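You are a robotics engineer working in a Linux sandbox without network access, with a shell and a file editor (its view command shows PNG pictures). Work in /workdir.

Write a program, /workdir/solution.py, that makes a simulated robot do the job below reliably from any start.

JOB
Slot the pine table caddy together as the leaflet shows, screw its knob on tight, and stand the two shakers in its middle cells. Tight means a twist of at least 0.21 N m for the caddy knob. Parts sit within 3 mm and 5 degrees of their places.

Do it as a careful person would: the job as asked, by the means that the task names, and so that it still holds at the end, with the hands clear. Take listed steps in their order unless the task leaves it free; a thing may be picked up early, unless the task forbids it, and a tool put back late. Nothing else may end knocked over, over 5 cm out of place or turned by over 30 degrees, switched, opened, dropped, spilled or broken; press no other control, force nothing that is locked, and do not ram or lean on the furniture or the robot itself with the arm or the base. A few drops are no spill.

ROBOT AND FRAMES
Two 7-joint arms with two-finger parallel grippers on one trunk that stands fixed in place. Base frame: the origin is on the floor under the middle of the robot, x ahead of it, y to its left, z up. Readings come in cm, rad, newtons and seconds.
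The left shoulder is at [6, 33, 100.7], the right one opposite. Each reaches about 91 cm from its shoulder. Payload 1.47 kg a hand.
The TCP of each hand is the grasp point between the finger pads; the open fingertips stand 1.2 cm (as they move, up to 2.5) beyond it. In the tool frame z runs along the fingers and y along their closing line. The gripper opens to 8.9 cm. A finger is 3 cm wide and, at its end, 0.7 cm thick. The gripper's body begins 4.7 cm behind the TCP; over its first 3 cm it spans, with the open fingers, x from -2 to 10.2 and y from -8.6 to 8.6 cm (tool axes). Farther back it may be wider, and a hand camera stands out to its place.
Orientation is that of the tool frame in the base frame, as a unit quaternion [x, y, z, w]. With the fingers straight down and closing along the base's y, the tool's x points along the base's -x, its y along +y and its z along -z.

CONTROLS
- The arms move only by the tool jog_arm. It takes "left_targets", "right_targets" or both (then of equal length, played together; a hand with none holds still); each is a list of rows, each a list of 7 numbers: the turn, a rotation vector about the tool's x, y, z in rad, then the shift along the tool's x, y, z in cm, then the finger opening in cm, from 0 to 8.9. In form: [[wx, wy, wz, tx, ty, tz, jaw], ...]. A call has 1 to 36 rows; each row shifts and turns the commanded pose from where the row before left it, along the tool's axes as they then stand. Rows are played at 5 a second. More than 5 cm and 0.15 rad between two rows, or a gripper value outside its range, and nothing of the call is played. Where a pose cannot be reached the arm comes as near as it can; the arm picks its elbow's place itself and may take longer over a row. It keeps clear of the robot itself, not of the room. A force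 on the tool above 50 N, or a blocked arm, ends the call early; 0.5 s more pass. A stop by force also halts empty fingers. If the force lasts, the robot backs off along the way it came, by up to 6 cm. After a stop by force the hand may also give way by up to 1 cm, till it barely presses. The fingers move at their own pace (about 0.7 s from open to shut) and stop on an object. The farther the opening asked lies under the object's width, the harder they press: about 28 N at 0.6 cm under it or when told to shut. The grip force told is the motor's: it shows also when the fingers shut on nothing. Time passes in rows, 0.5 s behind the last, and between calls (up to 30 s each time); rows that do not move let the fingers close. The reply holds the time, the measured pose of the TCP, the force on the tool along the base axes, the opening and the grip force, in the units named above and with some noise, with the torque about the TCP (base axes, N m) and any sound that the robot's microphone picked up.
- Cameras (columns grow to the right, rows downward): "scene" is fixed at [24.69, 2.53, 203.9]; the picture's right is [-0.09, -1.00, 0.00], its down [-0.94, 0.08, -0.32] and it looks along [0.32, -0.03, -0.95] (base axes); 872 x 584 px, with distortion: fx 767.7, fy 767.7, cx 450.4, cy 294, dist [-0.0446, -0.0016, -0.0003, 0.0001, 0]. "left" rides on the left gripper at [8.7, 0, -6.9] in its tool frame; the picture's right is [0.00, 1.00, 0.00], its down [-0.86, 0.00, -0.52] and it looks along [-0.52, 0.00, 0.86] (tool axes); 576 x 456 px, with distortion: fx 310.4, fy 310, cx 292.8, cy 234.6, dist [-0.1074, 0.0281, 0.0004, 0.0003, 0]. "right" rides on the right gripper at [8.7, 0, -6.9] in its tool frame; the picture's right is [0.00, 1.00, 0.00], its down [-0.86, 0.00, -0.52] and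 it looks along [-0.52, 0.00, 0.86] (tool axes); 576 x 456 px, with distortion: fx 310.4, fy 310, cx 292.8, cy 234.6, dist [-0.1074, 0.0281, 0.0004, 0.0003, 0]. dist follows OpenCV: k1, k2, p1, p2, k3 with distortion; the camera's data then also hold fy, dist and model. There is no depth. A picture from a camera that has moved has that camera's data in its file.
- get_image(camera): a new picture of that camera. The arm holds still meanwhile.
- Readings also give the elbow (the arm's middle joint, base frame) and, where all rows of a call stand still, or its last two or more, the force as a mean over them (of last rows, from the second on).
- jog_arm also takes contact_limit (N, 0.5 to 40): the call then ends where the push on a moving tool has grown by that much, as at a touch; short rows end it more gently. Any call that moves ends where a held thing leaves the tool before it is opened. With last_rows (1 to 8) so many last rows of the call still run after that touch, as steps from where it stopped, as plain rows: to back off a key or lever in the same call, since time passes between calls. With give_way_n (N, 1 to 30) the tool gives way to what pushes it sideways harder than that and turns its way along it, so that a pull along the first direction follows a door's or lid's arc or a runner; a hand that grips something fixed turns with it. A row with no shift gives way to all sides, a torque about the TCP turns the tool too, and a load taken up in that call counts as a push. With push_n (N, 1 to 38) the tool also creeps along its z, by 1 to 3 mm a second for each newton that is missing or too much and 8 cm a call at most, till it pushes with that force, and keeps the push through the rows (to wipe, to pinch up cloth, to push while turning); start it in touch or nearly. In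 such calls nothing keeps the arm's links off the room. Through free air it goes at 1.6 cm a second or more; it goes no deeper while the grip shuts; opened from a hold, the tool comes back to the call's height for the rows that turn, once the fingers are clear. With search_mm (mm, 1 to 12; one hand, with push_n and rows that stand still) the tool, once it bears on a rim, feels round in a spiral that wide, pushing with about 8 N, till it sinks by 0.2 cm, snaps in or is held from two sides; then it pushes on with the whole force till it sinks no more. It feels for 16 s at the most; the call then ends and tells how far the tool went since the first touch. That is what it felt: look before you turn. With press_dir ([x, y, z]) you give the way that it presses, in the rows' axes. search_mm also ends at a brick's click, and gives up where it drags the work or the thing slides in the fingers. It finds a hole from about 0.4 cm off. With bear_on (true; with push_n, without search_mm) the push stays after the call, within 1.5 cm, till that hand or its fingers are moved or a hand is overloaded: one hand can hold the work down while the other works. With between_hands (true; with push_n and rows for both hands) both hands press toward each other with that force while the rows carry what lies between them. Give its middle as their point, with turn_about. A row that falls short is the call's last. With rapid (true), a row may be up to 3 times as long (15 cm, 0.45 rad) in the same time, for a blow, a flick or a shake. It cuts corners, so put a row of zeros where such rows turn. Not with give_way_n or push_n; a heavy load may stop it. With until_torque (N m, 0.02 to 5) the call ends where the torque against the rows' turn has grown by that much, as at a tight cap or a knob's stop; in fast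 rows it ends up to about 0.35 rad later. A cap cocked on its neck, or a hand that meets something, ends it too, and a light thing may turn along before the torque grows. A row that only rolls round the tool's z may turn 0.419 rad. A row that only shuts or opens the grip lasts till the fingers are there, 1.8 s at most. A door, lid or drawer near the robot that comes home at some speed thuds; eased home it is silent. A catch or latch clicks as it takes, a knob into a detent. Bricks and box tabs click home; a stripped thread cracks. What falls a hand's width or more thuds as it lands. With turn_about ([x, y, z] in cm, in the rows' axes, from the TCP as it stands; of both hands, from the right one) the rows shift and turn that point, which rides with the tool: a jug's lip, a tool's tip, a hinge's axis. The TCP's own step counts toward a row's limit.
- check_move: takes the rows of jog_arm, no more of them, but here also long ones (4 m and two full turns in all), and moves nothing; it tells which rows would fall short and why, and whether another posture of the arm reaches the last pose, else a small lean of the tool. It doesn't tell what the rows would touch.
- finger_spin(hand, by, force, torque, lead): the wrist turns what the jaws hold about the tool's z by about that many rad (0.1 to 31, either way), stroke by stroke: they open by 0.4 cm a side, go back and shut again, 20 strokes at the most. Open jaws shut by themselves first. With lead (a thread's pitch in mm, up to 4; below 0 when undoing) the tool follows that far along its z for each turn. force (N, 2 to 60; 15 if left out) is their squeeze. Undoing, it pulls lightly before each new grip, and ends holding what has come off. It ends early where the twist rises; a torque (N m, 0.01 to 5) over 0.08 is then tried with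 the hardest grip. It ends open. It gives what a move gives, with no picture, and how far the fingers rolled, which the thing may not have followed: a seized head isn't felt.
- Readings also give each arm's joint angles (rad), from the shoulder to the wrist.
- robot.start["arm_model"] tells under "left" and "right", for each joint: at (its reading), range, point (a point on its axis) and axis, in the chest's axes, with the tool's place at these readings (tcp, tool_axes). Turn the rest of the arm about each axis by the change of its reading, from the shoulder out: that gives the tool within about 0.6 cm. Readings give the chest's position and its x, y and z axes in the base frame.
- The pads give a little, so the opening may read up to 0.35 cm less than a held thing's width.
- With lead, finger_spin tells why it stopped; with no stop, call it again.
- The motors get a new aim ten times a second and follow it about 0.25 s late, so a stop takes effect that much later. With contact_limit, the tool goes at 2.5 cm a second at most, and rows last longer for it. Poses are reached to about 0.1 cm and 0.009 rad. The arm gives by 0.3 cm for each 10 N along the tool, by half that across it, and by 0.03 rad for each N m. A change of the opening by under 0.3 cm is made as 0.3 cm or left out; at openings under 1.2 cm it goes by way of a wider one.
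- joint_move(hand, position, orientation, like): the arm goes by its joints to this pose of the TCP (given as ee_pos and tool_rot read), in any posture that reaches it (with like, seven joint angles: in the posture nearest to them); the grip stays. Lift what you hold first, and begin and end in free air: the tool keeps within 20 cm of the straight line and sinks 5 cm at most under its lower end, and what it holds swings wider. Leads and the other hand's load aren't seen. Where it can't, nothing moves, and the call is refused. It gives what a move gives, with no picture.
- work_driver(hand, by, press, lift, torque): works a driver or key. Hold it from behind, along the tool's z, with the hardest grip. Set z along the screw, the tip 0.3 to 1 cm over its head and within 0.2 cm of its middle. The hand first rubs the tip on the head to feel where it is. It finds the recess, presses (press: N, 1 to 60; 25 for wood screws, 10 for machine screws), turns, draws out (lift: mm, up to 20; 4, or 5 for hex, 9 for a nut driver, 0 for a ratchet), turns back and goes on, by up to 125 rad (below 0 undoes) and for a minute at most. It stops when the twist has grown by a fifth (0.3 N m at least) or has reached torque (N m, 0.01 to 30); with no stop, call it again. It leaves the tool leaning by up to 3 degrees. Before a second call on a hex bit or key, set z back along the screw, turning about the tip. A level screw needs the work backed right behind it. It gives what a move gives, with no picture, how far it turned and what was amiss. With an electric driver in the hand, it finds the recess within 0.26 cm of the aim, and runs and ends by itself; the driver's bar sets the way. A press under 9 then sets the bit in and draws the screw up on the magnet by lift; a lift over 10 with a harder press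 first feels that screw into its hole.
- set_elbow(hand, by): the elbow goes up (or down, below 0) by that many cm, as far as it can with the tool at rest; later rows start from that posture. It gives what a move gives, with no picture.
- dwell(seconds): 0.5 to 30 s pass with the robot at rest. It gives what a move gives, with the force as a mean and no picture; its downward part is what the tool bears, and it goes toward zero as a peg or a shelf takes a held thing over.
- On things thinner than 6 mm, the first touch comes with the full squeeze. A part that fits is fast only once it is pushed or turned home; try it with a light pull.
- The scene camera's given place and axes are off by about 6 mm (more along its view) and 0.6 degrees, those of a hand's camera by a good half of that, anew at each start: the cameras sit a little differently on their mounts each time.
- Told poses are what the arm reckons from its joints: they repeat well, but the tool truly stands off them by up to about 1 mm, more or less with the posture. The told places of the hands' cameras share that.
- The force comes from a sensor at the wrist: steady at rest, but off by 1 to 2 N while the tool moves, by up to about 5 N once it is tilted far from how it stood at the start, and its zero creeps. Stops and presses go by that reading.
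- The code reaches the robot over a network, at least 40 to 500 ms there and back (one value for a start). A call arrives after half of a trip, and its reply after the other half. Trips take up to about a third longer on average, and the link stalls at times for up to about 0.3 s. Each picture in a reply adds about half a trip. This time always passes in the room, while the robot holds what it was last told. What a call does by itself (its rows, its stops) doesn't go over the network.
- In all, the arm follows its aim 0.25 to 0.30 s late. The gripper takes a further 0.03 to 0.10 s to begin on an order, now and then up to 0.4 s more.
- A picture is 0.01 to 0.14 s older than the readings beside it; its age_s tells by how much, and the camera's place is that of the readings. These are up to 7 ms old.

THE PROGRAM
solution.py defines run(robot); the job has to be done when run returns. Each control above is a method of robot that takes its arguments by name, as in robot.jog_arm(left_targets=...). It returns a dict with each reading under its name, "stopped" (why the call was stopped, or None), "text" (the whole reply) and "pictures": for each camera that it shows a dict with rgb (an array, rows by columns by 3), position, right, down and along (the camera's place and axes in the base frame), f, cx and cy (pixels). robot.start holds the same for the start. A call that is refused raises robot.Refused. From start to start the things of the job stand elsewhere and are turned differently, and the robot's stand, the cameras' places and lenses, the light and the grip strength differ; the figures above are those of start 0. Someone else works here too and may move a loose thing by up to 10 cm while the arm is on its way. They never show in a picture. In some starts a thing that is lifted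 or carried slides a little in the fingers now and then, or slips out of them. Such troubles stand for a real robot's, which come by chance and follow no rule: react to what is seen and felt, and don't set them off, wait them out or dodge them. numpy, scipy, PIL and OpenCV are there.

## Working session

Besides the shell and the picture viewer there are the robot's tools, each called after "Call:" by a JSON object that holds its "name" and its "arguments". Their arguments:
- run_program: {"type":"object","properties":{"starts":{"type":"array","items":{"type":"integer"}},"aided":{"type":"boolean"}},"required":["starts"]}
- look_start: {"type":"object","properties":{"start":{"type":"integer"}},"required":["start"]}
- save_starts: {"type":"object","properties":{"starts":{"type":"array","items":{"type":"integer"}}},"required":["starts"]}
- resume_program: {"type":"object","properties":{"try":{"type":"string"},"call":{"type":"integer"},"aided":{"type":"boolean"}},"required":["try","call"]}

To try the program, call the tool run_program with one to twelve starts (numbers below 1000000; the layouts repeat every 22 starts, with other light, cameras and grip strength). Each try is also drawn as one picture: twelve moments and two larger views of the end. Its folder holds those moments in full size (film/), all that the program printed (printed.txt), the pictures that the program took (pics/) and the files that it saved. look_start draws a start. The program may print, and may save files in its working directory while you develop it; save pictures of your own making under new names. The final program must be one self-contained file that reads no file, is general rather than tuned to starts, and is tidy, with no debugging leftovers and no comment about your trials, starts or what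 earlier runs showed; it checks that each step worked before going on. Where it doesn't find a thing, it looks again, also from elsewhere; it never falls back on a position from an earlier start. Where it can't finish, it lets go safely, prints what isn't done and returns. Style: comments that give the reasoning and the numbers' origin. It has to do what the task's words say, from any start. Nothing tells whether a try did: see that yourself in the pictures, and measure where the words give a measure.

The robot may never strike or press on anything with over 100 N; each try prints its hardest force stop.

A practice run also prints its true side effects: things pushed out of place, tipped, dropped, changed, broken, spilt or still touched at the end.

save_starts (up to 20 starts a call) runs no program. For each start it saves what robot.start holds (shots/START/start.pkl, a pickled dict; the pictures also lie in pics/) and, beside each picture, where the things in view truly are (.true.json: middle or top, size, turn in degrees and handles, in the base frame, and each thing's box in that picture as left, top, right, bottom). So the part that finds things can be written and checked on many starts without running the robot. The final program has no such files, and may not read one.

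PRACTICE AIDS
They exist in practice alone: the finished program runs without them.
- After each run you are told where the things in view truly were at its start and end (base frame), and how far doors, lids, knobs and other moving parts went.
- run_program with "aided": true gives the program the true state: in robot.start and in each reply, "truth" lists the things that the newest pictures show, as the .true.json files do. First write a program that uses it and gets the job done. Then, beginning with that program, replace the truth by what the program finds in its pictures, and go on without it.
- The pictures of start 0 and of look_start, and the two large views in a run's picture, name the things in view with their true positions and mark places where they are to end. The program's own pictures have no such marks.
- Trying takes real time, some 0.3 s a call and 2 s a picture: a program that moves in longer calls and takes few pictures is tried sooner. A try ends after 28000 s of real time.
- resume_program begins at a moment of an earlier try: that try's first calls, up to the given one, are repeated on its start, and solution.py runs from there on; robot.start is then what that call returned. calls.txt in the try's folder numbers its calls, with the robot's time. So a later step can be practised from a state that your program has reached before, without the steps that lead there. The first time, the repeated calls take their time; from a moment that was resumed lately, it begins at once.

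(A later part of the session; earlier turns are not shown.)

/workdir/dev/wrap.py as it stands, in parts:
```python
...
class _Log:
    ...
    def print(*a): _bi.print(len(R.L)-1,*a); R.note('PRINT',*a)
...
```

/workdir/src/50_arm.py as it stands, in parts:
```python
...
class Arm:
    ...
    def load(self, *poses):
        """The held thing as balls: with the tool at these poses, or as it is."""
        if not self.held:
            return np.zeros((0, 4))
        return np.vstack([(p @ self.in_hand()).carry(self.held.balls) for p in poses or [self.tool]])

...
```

```bash
cd /workdir && cat > /tmp/t12.py <<'E'
import pickle,sys,glob,numpy as np
from scipy.spatial.transform import Rotation as Ro
for RUN in sorted(glob.glob('/workdir/runs/'+sys.argv[1]+'*')):
    L=pickle.load(open(RUN+'/log.pkl','rb')); tot=0; rec=[]; hold=[]
    for n,(a,k,r) in enumerate(L):
        if a=='jog_arm' and not isinstance(r,str) and ('until_torque' in k or k.get('push_n')==5):
            h='left' if 'left_targets' in k else 'right'; o='right' if h=='left' else 'left'; p=L[n-1][2]
            d=p[h+'_joint angles'][6]-r[h+'_joint angles'][6]; d*=1 if h=='left' else -1; tot+=d
            rec.append((tot,r[h+'_torque'][2],bool(r['stopped']),r[h+'_ee_pos'][2]))
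    if rec: print(RUN[-11:],len(rec),'z %.2f->%.2f'%(rec[0][3],rec[-1][3]),' '.join('%.2f:%.2f%s'%(t-12*np.pi,T,'*'*s) for t,T,s,_ in rec[-4:]))
E
python3 /tmp/t12.py 019; python3 /tmp/t12.py 018
```

```text
019_start66 12 z 90.08->88.74 -7.22:0.02 -3.83:-0.04 -2.23:-0.11* -2.12:-0.26*
019_start67 10 z 90.10->88.90 -7.99:-0.02 -3.75:-0.04 -2.13:-0.13* -1.81:-0.19*
019_start68 12 z 90.09->88.75 -7.22:0.03 -3.84:-0.03 -2.28:-0.20* -2.09:-0.21*
019_start69 10 z 90.06->88.93 -7.01:-0.04 -2.63:-0.01 -0.95:-0.25* -0.88:-0.26*
019_start70 12 z 90.11->88.76 -6.91:0.01 -3.50:-0.03 -1.89:-0.20* -1.63:-0.17*
019_start72 12 z 89.91->88.57 -7.16:-0.04 -3.78:0.03 -2.18:-0.22* -1.90:-0.23*
019_start73 12 z 89.80->88.48 -7.07:-0.03 -3.67:-0.03 -2.07:-0.31* -2.01:-0.33*
019_start74 10 z 90.03->88.87 -8.02:0.04 -3.79:0.01 -2.18:-0.28* -1.95:-0.28*
019_start75 12 z 90.15->88.93 -7.01:-0.05 -3.61:0.01 -2.04:-0.13* -1.87:-0.22*
019_start76 11 z 90.02->88.75 -8.98:0.05 -5.40:-0.01 -2.29:-0.07* -2.07:-0.12*
019_start77 12 z 90.15->88.85 -7.17:-0.03 -3.78:-0.03 -2.18:-0.10* -1.96:-0.21*
018_start45 12 z 89.96->88.67 -7.12:-0.01 -3.73:-0.03 -2.14:-0.23* -1.99:-0.25*
018_start47 10 z 90.07->88.87 -8.06:0.04 -3.83:-0.02 -2.13:-0.24* -2.05:-0.17*
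018_start51 12 z 89.97->88.72 -7.22:-0.05 -3.83:0.00 -2.25:-0.21* -2.18:-0.35*
018_start57 12 z 90.01->88.63 -6.97:-0.01 -3.56:0.04 -1.91:-0.31* -1.87:-0.29*
018_start64 12 z 90.12->88.81 -7.04:0.03 -3.65:0.03 -2.00:-0.20* -1.77:-0.17*
018_start65 12 z 90.07->88.82 -7.17:-0.02 -3.78:-0.02 -2.16:-0.19* -2.02:-0.21*
```

```bash
cd /workdir; wc -l src/*; cat dev/build.sh; cat dev/batch.sh
```

```text
     8 src/00_head.py
   337 src/10_geometry.py
   158 src/20_parts.py
   425 src/30_vision.py
   297 src/40_scene.py
   306 src/50_arm.py
   328 src/60_crew.py
   617 src/70_handling.py
   348 src/80_job.py
  2824 total
#!/bin/bash
cd /workdir; cat src/*.py > solution.py; [ "$1" = final ] || cat dev/wrap.py >> solution.py; [ "$1" = inject ] && cat dev/inject.py >> solution.py; python -m py_compile solution.py && wc -l solution.py
#!/bin/bash
# dev/batch.sh TAG "starts" opts...   -> /tmp/mock/TAG_N.txt
t=$1; s=$2; shift 2; mkdir -p /tmp/mock; cd /workdir
echo $s | tr ' ' '\n' | xargs -P 2 -I{} sh -c "timeout 900 python dev/mock.py {} $* > /tmp/mock/${t}_{}.txt 2>&1"
for n in $s; do grep -v -E ' OK t|^   (seated|set down|travel|touch|joint_move)' /tmp/mock/${t}_$n.txt | cut -c1-200 | head -14; done
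```

```bash
cd /workdir; cat src/00_head.py src/10_geometry.py src/20_parts.py
```

```text
"""Slots the pine table caddy together, screws its knob tight and stands the shakers in it.

The hand cameras find the parts by matching measured 3-D shapes to the edges and colours in
their pictures. For each part the program picks the arm and grip that suit both where it is and
where it goes, lines it up while the other hand's camera watches from the side, lowers it by
feel, and measures in fresh pictures that it sits in its place. After a slip or a surprise it
looks over the table again and repeats the step. Lengths are in cm, angles in rad.
"""
import collections
import contextlib
import functools
import itertools

import cv2
import numpy as np
from scipy.spatial import cKDTree
from scipy.spatial.distance import cdist
from scipy.spatial.transform import Rotation

EX, EY, EZ = np.eye(3)
DEG = np.pi / 180
norm = np.linalg.norm


class Trouble(Exception):
    """A step did not work out; the text says what was seen or felt."""


# ---------------------------------------------------------------- poses

def vec(*v):
    return np.array(v, float)


def unit(v):
    return v / np.maximum(norm(v, axis=-1, keepdims=True), 1e-12)


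def rot(w):
    """Rotation matrix of a rotation vector."""
    return cv2.Rodrigues(np.array(w, float))[0]


def rotvec(R):
    return Rotation.from_matrix(R).as_rotvec()


def spin(yaw):
    return rot(EZ * yaw)


def wrap(angle, period=2 * np.pi):
    return (angle + period / 2) % period - period / 2


def dot(a, b):
    return (a * b).sum(-1)


def square_to(v, axis):
    """The direction of the part of v that is square to an axis."""
    return unit(v - axis * dot(v, axis)[..., None])


def heading(v):
    return np.arctan2(v[..., 1], v[..., 0])


def angle_about(axis, a, b):
    return np.arctan2(dot(axis, np.cross(a, b)), dot(a, b))


def angle_between(a, b):
    return np.arctan2(norm(np.cross(a, b)), np.dot(a, b))


def swing(a, b):
    """The smallest rotation that takes direction a to direction b."""
    return rot(unit(np.cross(a, b)) * angle_between(a, b))


def tool_axes(yaw, tilt=0.0):
    """Fingers down, camera toward `yaw`, then the fingers swung by `tilt` toward `yaw`."""
    return spin(yaw) @ rot(-EY * tilt) @ np.diag([1.0, -1.0, -1.0])


class Frame:
    """A rigid pose, given in its parent's axes (the base frame if it has none)."""

    pivot = np.zeros(3)     # the point, in its own axes, about which it is turned

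    def __init__(self, t=(0, 0, 0), R=np.eye(3), parent=None):
        self.t, self.R, self.parent = np.array(t, float), np.array(R, float), parent

    def __matmul__(self, other):
        return Frame(self.t + self.R @ other.t, self.R @ other.R)

    def inverse(self):
        return Frame(-self.R.T @ self.t, self.R.T)

    def world(self):
        return self.parent.world() @ self if self.parent else Frame(self.t, self.R)

    def chain(self):
        return [self] + (self.parent.chain() if self.parent else [])

    def put(self, pose, parent=None):
        """Take the given base-frame pose, and from now on ride with `parent`."""
        own = parent.world().inverse() @ pose if parent else pose
        self.t, self.R, self.parent = own.t.copy(), own.R.copy(), parent

    def nudge(self, d):
        """Shift by d[:3] and turn by d[3:], both in the frame's own axes."""
        pivot = self.out(self.pivot + d[:3])
        self.R = self.R @ rot(d[3:])
        self.t = pivot - self.R @ self.pivot

    def moved(self, d):
        return Frame(self.t + d, self.R)

    def toward(self, other, s):
        """The pose a share s of the way to the other."""
        return Frame(self.t + s * (other.t - self.t), self.R @ rot(s * rotvec(self.R.T @ other.R)))

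    def apart(self, other):
        """Distance and angle to another pose."""
        cosine = (np.trace(self.R.T @ other.R) - 1) / 2
        return norm(other.t - self.t), np.arccos(np.clip(cosine, -1, 1))

    def offset_from(self, other):
        """The nudge that takes the other pose to this one."""
        return np.r_[other.into(self.out(self.pivot)) - self.pivot, rotvec(other.R.T @ self.R)]

    def out(self, p):
        return np.asarray(p) @ self.R.T + self.t

    def into(self, p):
        return (np.asarray(p) - self.t) @ self.R

    def carry(self, balls):
        """Balls (x, y, z, radius) given in this frame, in the parent's axes."""
        return np.c_[self.out(balls[:, :3]), balls[:, 3]]


def stack(poses):
    """Many poses as one Frame of arrays, for reckoning with all of them at once."""
    return Frame([p.t for p in poses], [p.R for p in poses])


# ---------------------------------------------------------------- shapes

def rectangle(x0, x1, y0, y1):
    return [(x0, y0), (x1, y0), (x1, y1), (x0, y1)]


def circle(radius, x=0.0, y=0.0, n=24):
    return [(x + radius * np.cos(a), y + radius * np.sin(a))
            for a in np.arange(n) * 2 * np.pi / n]


def along_line(a, b, spacing, trim=0.0):
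    """Evenly spread points from a to b, kept `trim` from the ends, and their direction."""
    length = norm(b - a)
    n = max(1, int(round((length - 2 * trim) / spacing)))
    s = (np.arange(n) + 0.5) / n * max(length - 2 * trim, 0) + min(trim, length / 2)
    d = (b - a) / length
    return a + s[:, None] * d, np.tile(d, (n, 1))


def box_distance(box, points):
    """Distance to a thing's bounding box, below zero inside."""
    d = np.maximum(box.low - points, points - box.high)
    return norm(np.maximum(d, 0), axis=-1) + np.minimum(d.max(-1), 0)


class Prism:
    """An outline drawn out from `lo` to `hi` along one axis.

    `pieces` are convex outlines that together fill it; they give the solid. `holes` are
    outlines cut into the `hi` face.
    """

    def __init__(self, outline, axis, lo, hi, pieces=None, holes=()):
        self.axis, self.others = axis, [i for i in range(3) if i != axis]
        lines = []
        for loop, levels in [(outline, (lo, hi))] + [(h, (hi,)) for h in holes]:
            for a, b in zip(loop, loop[1:] + loop[:1]):
                lines += [(self._point(a, w), self._point(b, w)) for w in levels]
                if len(levels) == 2:
                    lines.append((self._point(a, lo), self._point(a, hi)))
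        # Short edges get closer samples: notches alone fix a board along its length.
        samples = [along_line(a, b, 0.2 if norm(b - a) < 3.5 else 0.5, 0.12)
                   for a, b in lines]
        self.points, self.tangents = (np.vstack(s) for s in zip(*samples))
        self.solids = [self._planes(np.array(p, float), lo, hi) for p in pieces or [outline]]
        corners = np.array([self._point(p, w) for p in outline for w in (lo, hi)])
        self.low, self.high = corners.min(0), corners.max(0)
        _, kept = np.unique(np.rint(self.points / 0.8), axis=0, return_index=True)
        self.balls = np.c_[self.points[kept], np.zeros(len(kept))]

    def _point(self, p, w):
        return np.insert(np.array(p, float), self.axis, w)

    def _planes(self, loop, lo, hi):
        side = np.roll(loop, -1, 0) - loop
        normal = unit(side[:, ::-1] * [1, -1])
        normal *= np.sign(((loop - loop.mean(0)) * normal).sum(1))[:, None]
        up = np.eye(3)[self.axis]
        return (np.vstack([np.insert(normal, self.axis, 0, axis=1), up, -up]),
                np.r_[(normal * loop).sum(1), hi, -lo])

    def edges(self, eye):
        return self.points, self.tangents

    def hides(self, eye, points):
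        """Whether the solid lies between the eye and each point."""
        hidden = np.zeros(len(points), bool)
        for normals, offsets in self.solids:
            # The solid is shrunk by 0.15 mm so that it doesn't hide its own edges.
            room = offsets - 0.015 - normals @ eye
            rate = (points - eye) @ normals.T
            s = room / np.where(np.abs(rate) < 1e-9, 1e-9, rate)
            enter = np.where(rate <= -1e-9, s, 0).max(1)
            leave = np.where(rate > -1e-9, s, 1).min(1)
            hidden |= enter < leave
        return hidden

    def distance(self, points):
        return box_distance(self, points)


def block(x0, x1, y0, y1, z0, z1):
    return Prism(rectangle(x0, x1, y0, y1), 2, z0, z1)


class Turned:
    """A body of revolution about z: (height, radius) pairs, and rings that show as edges."""

    def __init__(self, profile, rings=()):
        self.h, self.r = np.array(profile, float).T
        self.rings = rings
        self.low = vec(-self.r.max(), -self.r.max(), self.h[0])
        self.high = vec(self.r.max(), self.r.max(), self.h[-1])
        h = np.linspace(self.h[0] + 0.6 * self.r[0], self.h[-1] - 0.6 * self.r[-1], 8)
        self.balls = np.c_[0 * h, 0 * h, h, self.radius(h)]

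    def radius(self, h):
        return np.interp(h, self.h, self.r)

    def band(self, h0, h1):
        """Points all round between two heights, with their outward directions."""
        h = np.repeat(np.linspace(h0, h1, 5), 16)
        out = np.tile(np.c_[circle(1, n=16), np.zeros(16)], (5, 1))
        slope = (self.radius(h + 0.04) - self.radius(h - 0.04)) / 0.08
        return (out * self.radius(h)[:, None] + EZ * h[:, None], unit(out - EZ * slope[:, None]))

    def edges(self, eye):
        points, tangents = [np.zeros((0, 3))], [np.zeros((0, 3))]
        slopes = np.diff(self.r) / np.diff(self.h)
        bends = [(h, r, below, above) for h, r, below, above
                 in zip(self.h[1:], self.r[1:], slopes, slopes[1:]) if below > above + 0.1]
        for h, r, *sides in [*self.rings, *(b for b in bends if b[:2] not in self.rings)]:
            ring = np.array(circle(1, n=max(10, int(r * 28))))
            if sides:   # a bend shows as an outline where one of its sides faces away
                below, above = (ring @ eye[:2] > r + slope * (eye[2] - h) for slope in sides)
                ring = ring[below != above]
            points.append(np.c_[r * ring, np.full(len(ring), h)])
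            tangents.append(np.c_[-ring[:, 1], ring[:, 0], np.zeros(len(ring))])
        # Between the bends, the outline is where the line of sight grazes the surface.
        h = np.arange(self.h[0] + 0.1, self.h[-1], 0.2)
        r, slope = self.radius(h), (self.radius(h + 0.04) - self.radius(h - 0.04)) / 0.08
        c = (r + slope * (eye[2] - h)) / max(np.hypot(*eye[:2]), 1e-6)
        h, r, slope, c = (v[np.abs(c) < 0.95] for v in (h, r, slope, c))
        for side in (1, -1):
            a = heading(eye) + side * np.arccos(c)
            p = np.c_[r * np.cos(a), r * np.sin(a), h]
            points.append(p)
            tangents.append(unit(np.cross(np.c_[np.cos(a), np.sin(a), -slope], p - eye)))
        return np.vstack(points), np.vstack(tangents)

    def hides(self, eye, points):
        # Test each ray where it is nearest to the axis, and in slices along the axis.
        d = points - eye
        levels = np.linspace(self.h[0] + 0.05, self.h[-1] - 0.05, 24)
        nearest = -(d[:, :2] @ eye[:2]) / np.maximum((d[:, :2] ** 2).sum(1), 1e-9)
        s = np.c_[nearest, (levels - eye[2]) / np.where(np.abs(d[:, 2:]) < 1e-6, 1e-6, d[:, 2:])]
        p = eye + np.clip(s, 0, 1)[..., None] * d[:, None]
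        return (self.distance(p) < -0.04).any(1)

    def distance(self, points):
        h = points[..., 2]
        side = np.hypot(points[..., 0], points[..., 1]) - self.radius(h)
        end = np.maximum(self.h[0] - h, h - self.h[-1])
        return (np.hypot(np.maximum(side, 0), np.maximum(end, 0))
                + np.minimum(np.maximum(side, end), 0))


class Body(Frame):
    """A thing in the room: its shapes and where it is believed to be."""

    def __init__(self, name, shapes, t=(0, 0, 0), R=np.eye(3), parent=None, patches=()):
        super().__init__(t, R, parent)
        self.name, self.shapes = name, shapes
        self.patches = patches      # (colour, points, normals) on its surface
        self.low = np.min([s.low for s in shapes], 0)
        self.high = np.max([s.high for s in shapes], 0)
        self.pivot = (shapes[0].low + shapes[0].high) / 2
        self.balls = np.vstack([s.balls for s in shapes])   # its rough form, for keeping clear
        self.home = None            # where it belongs in the thing that it rides with
        self.play = np.zeros(6)     # how far it can move about there
        self.tipped = False         # whether it may rest at a slant

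    def middle(self):
        return self.world().out(self.pivot)

    def top(self):
        return (self.world().carry(self.balls) @ vec(0, 0, 1, 1)).max()

    def edges(self, eye):
        """Points on its edges and outlines, with their directions, in the base frame."""
        pose = self.world()
        points, tangents = map(np.vstack, zip(*(s.edges(pose.into(eye)) for s in self.shapes)))
        return pose.out(points), tangents @ pose.R.T

    def hides(self, eye, points):
        pose = self.world()
        eye, points = pose.into(eye), pose.into(points)
        # Only rays that pass through the bounding box need the exact test.
        d = points - eye
        d = np.where(np.abs(d) < 1e-9, 1e-9, d)
        a, b = (self.low - eye) / d, (self.high - eye) / d
        near = np.maximum(np.minimum(a, b).max(1), 0) < np.minimum(np.maximum(a, b).min(1), 1)
        hidden = np.zeros(len(points), bool)
        if near.any():
            hidden[near] = np.any([s.hides(eye, points[near]) for s in self.shapes], 0)
        return hidden

    def distance(self, points):
        """Distance to the body; beyond 8 cm only that to its bounding box."""
        points = self.world().into(points)
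        distance = box_distance(self, points)
        near = distance < 8
        if near.any():
            distance[near] = np.min([s.distance(points[near]) for s in self.shapes], 0)
        return distance


# ---------------------------------------------------------------- the kit, measured (cm)

FLOOR_THICK, POST_TOP = 1.4, 10.1
RAIL_AT = 6.8                       # side rails' distance from the floor's long axis
CROSS_AT = (-10.2, -3.4, 3.4, 10.2)  # cross boards' places along that axis
NOTCH, CHAMFER, TAB = 0.95, 0.25, 1.0
MAT_THICK = 1.2
SHAKER_HEIGHT, KNOB_HEIGHT = 9.6, 7.2


def comb(length, notches, width, edge, root, corner):
    """The convex teeth of one notched edge of a board, from height `root` to `edge`."""
    way = np.sign(edge - root)
    ends = [-length / 2] + [x + s * width / 2 for x in notches for s in (-1, 1)] + [length / 2]
    teeth = []
    for a, b in zip(ends[::2], ends[1::2]):
        ca, cb = (corner if abs(x) == length / 2 else CHAMFER for x in (a, b))
        tooth = [(a, root), (a, edge - way * ca), (a + ca, edge),
                 (b - cb, edge), (b, edge - way * cb), (b, root)]
        teeth.append(list(dict.fromkeys(tooth)))
    return teeth


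def board_shape(length, thick, lower, upper):
    """A board on edge (x along it, z up) from the teeth of its lower and upper edges."""
    bottom, top = sum(lower, []), sum(upper, [])
    z0, z1 = bottom[0][1], top[0][1]
    if bottom[0][0] > -length / 2:
        bottom = [(-length / 2, z0)] + bottom + [(length / 2, z0)]
    else:
        bottom = bottom[1:-1]
    deep = [[(x, z + 0.1 * way * (z == root)) for x, z in tooth]
            for teeth, way, root in ((lower, 1, z0), (upper, -1, z1)) for tooth in teeth]
    web = [rectangle(-length / 2, length / 2, z0, z1)]
    return Prism(bottom + top[-2:0:-1], 1, -thick / 2, thick / 2, web + deep)


def tab(x):
    return [(x + dx, z) for dx, z in [(-1.45, TAB), (-1.45, CHAMFER), (CHAMFER - 1.45, 0),
                                      (1.45 - CHAMFER, 0), (1.45, CHAMFER), (1.45, TAB)]]


# Each part's origin is the middle of its underside.
SIDE_RAIL = [board_shape(24, 0.8, [tab(-6.8), tab(6.8)],
                         comb(24, CROSS_AT, NOTCH, 5.6, 3.3, 0.45))]
CROSS_BOARD = [board_shape(17, 0.8, comb(17, (-RAIL_AT, RAIL_AT), NOTCH, 0, 2.3, 0),
                           comb(17, (0,), 1.55, 6.0, 3.0, 0.45))]
MIDDLE_RAIL = [board_shape(24, 1.4, comb(24, CROSS_AT, NOTCH, 0, 3.0, 0),
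                           comb(24, (), 0, 7.2, 5.0, 0.45)),
               Turned([(7.1, 0.0), (7.2, 0.0)], [(7.2, 0.4)])]
FLOOR = [Prism(rectangle(-12, 12, -8.5, 8.5), 2, 0, FLOOR_THICK,
               holes=[rectangle(x - 1.525, x + 1.525, y - NOTCH / 2, y + NOTCH / 2)
                      for x in (-6.8, 6.8) for y in (-RAIL_AT, RAIL_AT)]),
         Turned([(FLOOR_THICK, 0.3), (POST_TOP, 0.3)])]
MAT = [block(-16.5, 16.5, -36, 36, -MAT_THICK, 0)]    # origin in its top
SHAKER = [Turned([(0, 1.83), (0.3, 1.98), (4.9, 1.95), (8.0, 1.7), (9.05, 1.74), (9.6, 1.2)],
                 [(0, 1.83), (7.95, 1.72), (9.05, 1.74), (9.6, 1.2)])]
KNOB = [Turned([(0, 1.17), (1.8, 1.17), (1.81, 0.87), (3.5, 0.78), (4.5, 1.33), (5.8, 1.57),
                (6.7, 1.38), (7.2, 0.87)], [(0, 1.17), (1.8, 1.17), (7.2, 0.87)])]
RACK_BASE = 0.5

# Play as standard deviations (cm, rad): slots are 1.5 to 2 mm wider than the boards.
RACK_PLAY = vec(0.15, 0.05, 0.02, 1 * DEG, 0.1 * DEG, 0.3 * DEG)
JOINT_PLAY = vec(0.04, 0.04, 0.02, 0.7 * DEG, 0.1 * DEG, 0.2 * DEG)


def flat_patch(colour, xs, ys, zs, normal):
    points = np.array(list(itertools.product(xs, ys, zs)), float)
    return colour, points, np.tile(normal, (len(points), 1))


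def new_floor():
    slots = [x + d for x in (-6.8, 6.8) for d in (-0.8, 0, 0.8)]
    return Body("caddy floor", FLOOR, patches=[
        flat_patch("wood", (-11, -4, 4, 11), (-7.8, -3, 3, 7.8), [FLOOR_THICK], EZ),
        flat_patch("dark", slots, (-RAIL_AT, RAIL_AT), [FLOOR_THICK], EZ)])


def new_board(name, shapes):
    length, half, height = shapes[0].high
    xs = [s * x for x in (1.6, 2.4, 4.6, 5.6, 8.0, 9.0) for s in (-1, 1) if x < length - 0.4]
    faces = [flat_patch("wood", xs, [0], [height], EZ)]
    faces += [flat_patch("wood", xs, [s * half], (2, height - 1), s * EY) for s in (-1, 1)]
    return Body(name, shapes, patches=[("wood", *(np.vstack([f[k] for f in faces]) for k in (1, 2)))])


def new_rack(name, length, width, boards):
    """A rack with its boards, given as (name, shapes, place across the rack)."""
    shapes = [block(-length / 2, length / 2, -width / 2, width / 2, 0, RACK_BASE)]
    for _, board, y in boards:
        for s in (-1, 1):
            rib = y + s * (board[0].high[1] + 0.3)
            shapes.append(block(-length / 2, length / 2, rib - 0.2, rib + 0.2, RACK_BASE, 2.1))
    between = [(a[2] + b[2]) / 2 for a, b in zip(boards, boards[1:])]
    rack = Body(name, shapes, patches=[flat_patch("grey", (-4, -2, 0, 2, 4), between, [RACK_BASE], EZ)])
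    parts = [new_board(part, board) for part, board, _ in boards]
    for part, (_, _, y) in zip(parts, boards):
        part.home, part.play = Frame((0, y, RACK_BASE)), RACK_PLAY
        part.put(part.home, rack)
    return rack, parts


def new_shaker():
    """Salt and pepper look the same from above and may go into either cell."""
    lid = flat_patch("grey", (-0.9, 0, 0.9), (-0.2, 0.2), [SHAKER_HEIGHT], EZ)
    cap = (np.vstack(pair) for pair in zip(lid[1:], SHAKER[0].band(8.6, 9.5)))
    return Body("shaker", SHAKER, patches=[("spice", *SHAKER[0].band(1.5, 7)), ("grey", *cap)])


def new_knob():
    return Body("knob", KNOB, patches=[("brass", *KNOB[0].band(0.3, 1.5)),
                                       ("red", *KNOB[0].band(3.8, 6.9))])


OPEN = 8.9


def fingertip(gap):
    """How far the tips stand beyond the TCP: they swing on 5.5 cm links, from 1.2 to 2.5 cm."""
    return np.sqrt(5.5 ** 2 - (gap / 2 - 0.85) ** 2) - 3.0


@functools.lru_cache(None)
def hand_shapes(gap):
    """What a hand hides in pictures (tool frame), a little too large."""
    tip = fingertip(gap)
    shapes = [block(-3.9, 3.9, -5.2, 5.2, -27, -6.0), block(-2.2, 3.3, -4.3, 4.3, -6, -4.3)]
    for s in (1, -1):
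        finger = rectangle(0, 0.9, tip - 4.3, tip + 0.1)
        link = [(0, tip - 2.6), (1.6, tip - 2.6), (5.6 - gap / 2.6, -7), (-gap / 4, -7)]
        shapes += [Prism([(s * (gap / 2 + y), z) for y, z in outline], 0, -half, half)
                   for outline, half in ((finger, 1.6), (link, 1.5))]
    return shapes


# A hand without its fingers, as balls (x, y, z, radius) in its tool frame.
PALM = np.array([*((x, y, -5.7, 1.0) for x in (-1, 2) for y in (-3, -1, 1, 3)),      # front face
                 *((0, y, -6.7, 2.0) for y in (-2, 0, 2)),
                 *((0.3, y, -9, 2.6) for y in (-3.3, 3.3)),
                 *((0, 0, z, 4.3) for z in (-12, -15.5, -19, -22.5)),                # housing
                 *((-4.4, y, z, 1.9) for y in (-1.2, 1.2) for z in (-9.5, -12.5)),   # its side box
                 (9.4, 0, -8.1, 2.4), (6.5, 0, -11, 1.8)])                           # camera


@functools.lru_cache(None)
def hand_balls(gap):
    """The whole hand as balls: palm, fingers and their links."""
    tip, balls = fingertip(gap), list(PALM)
    for s in (1, -1):
        for back in np.arange(5) * 0.7:
            r = 0.38 + 0.06 * back
            balls += [(x, s * (gap / 2 + r), tip - 0.35 - back, r)
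                      for x in np.linspace(r - 1.55, 1.55 - r, 4)]
        for y, back, r in ((1.1, 4.3, 1.1), (1.9, 5.4, 1.4), (2.7, 6.6, 1.5)):
            balls += [(x, s * (gap / 2 + y), tip - back, r) for x in (-0.5, 0.5)]
    return np.array(balls)
```

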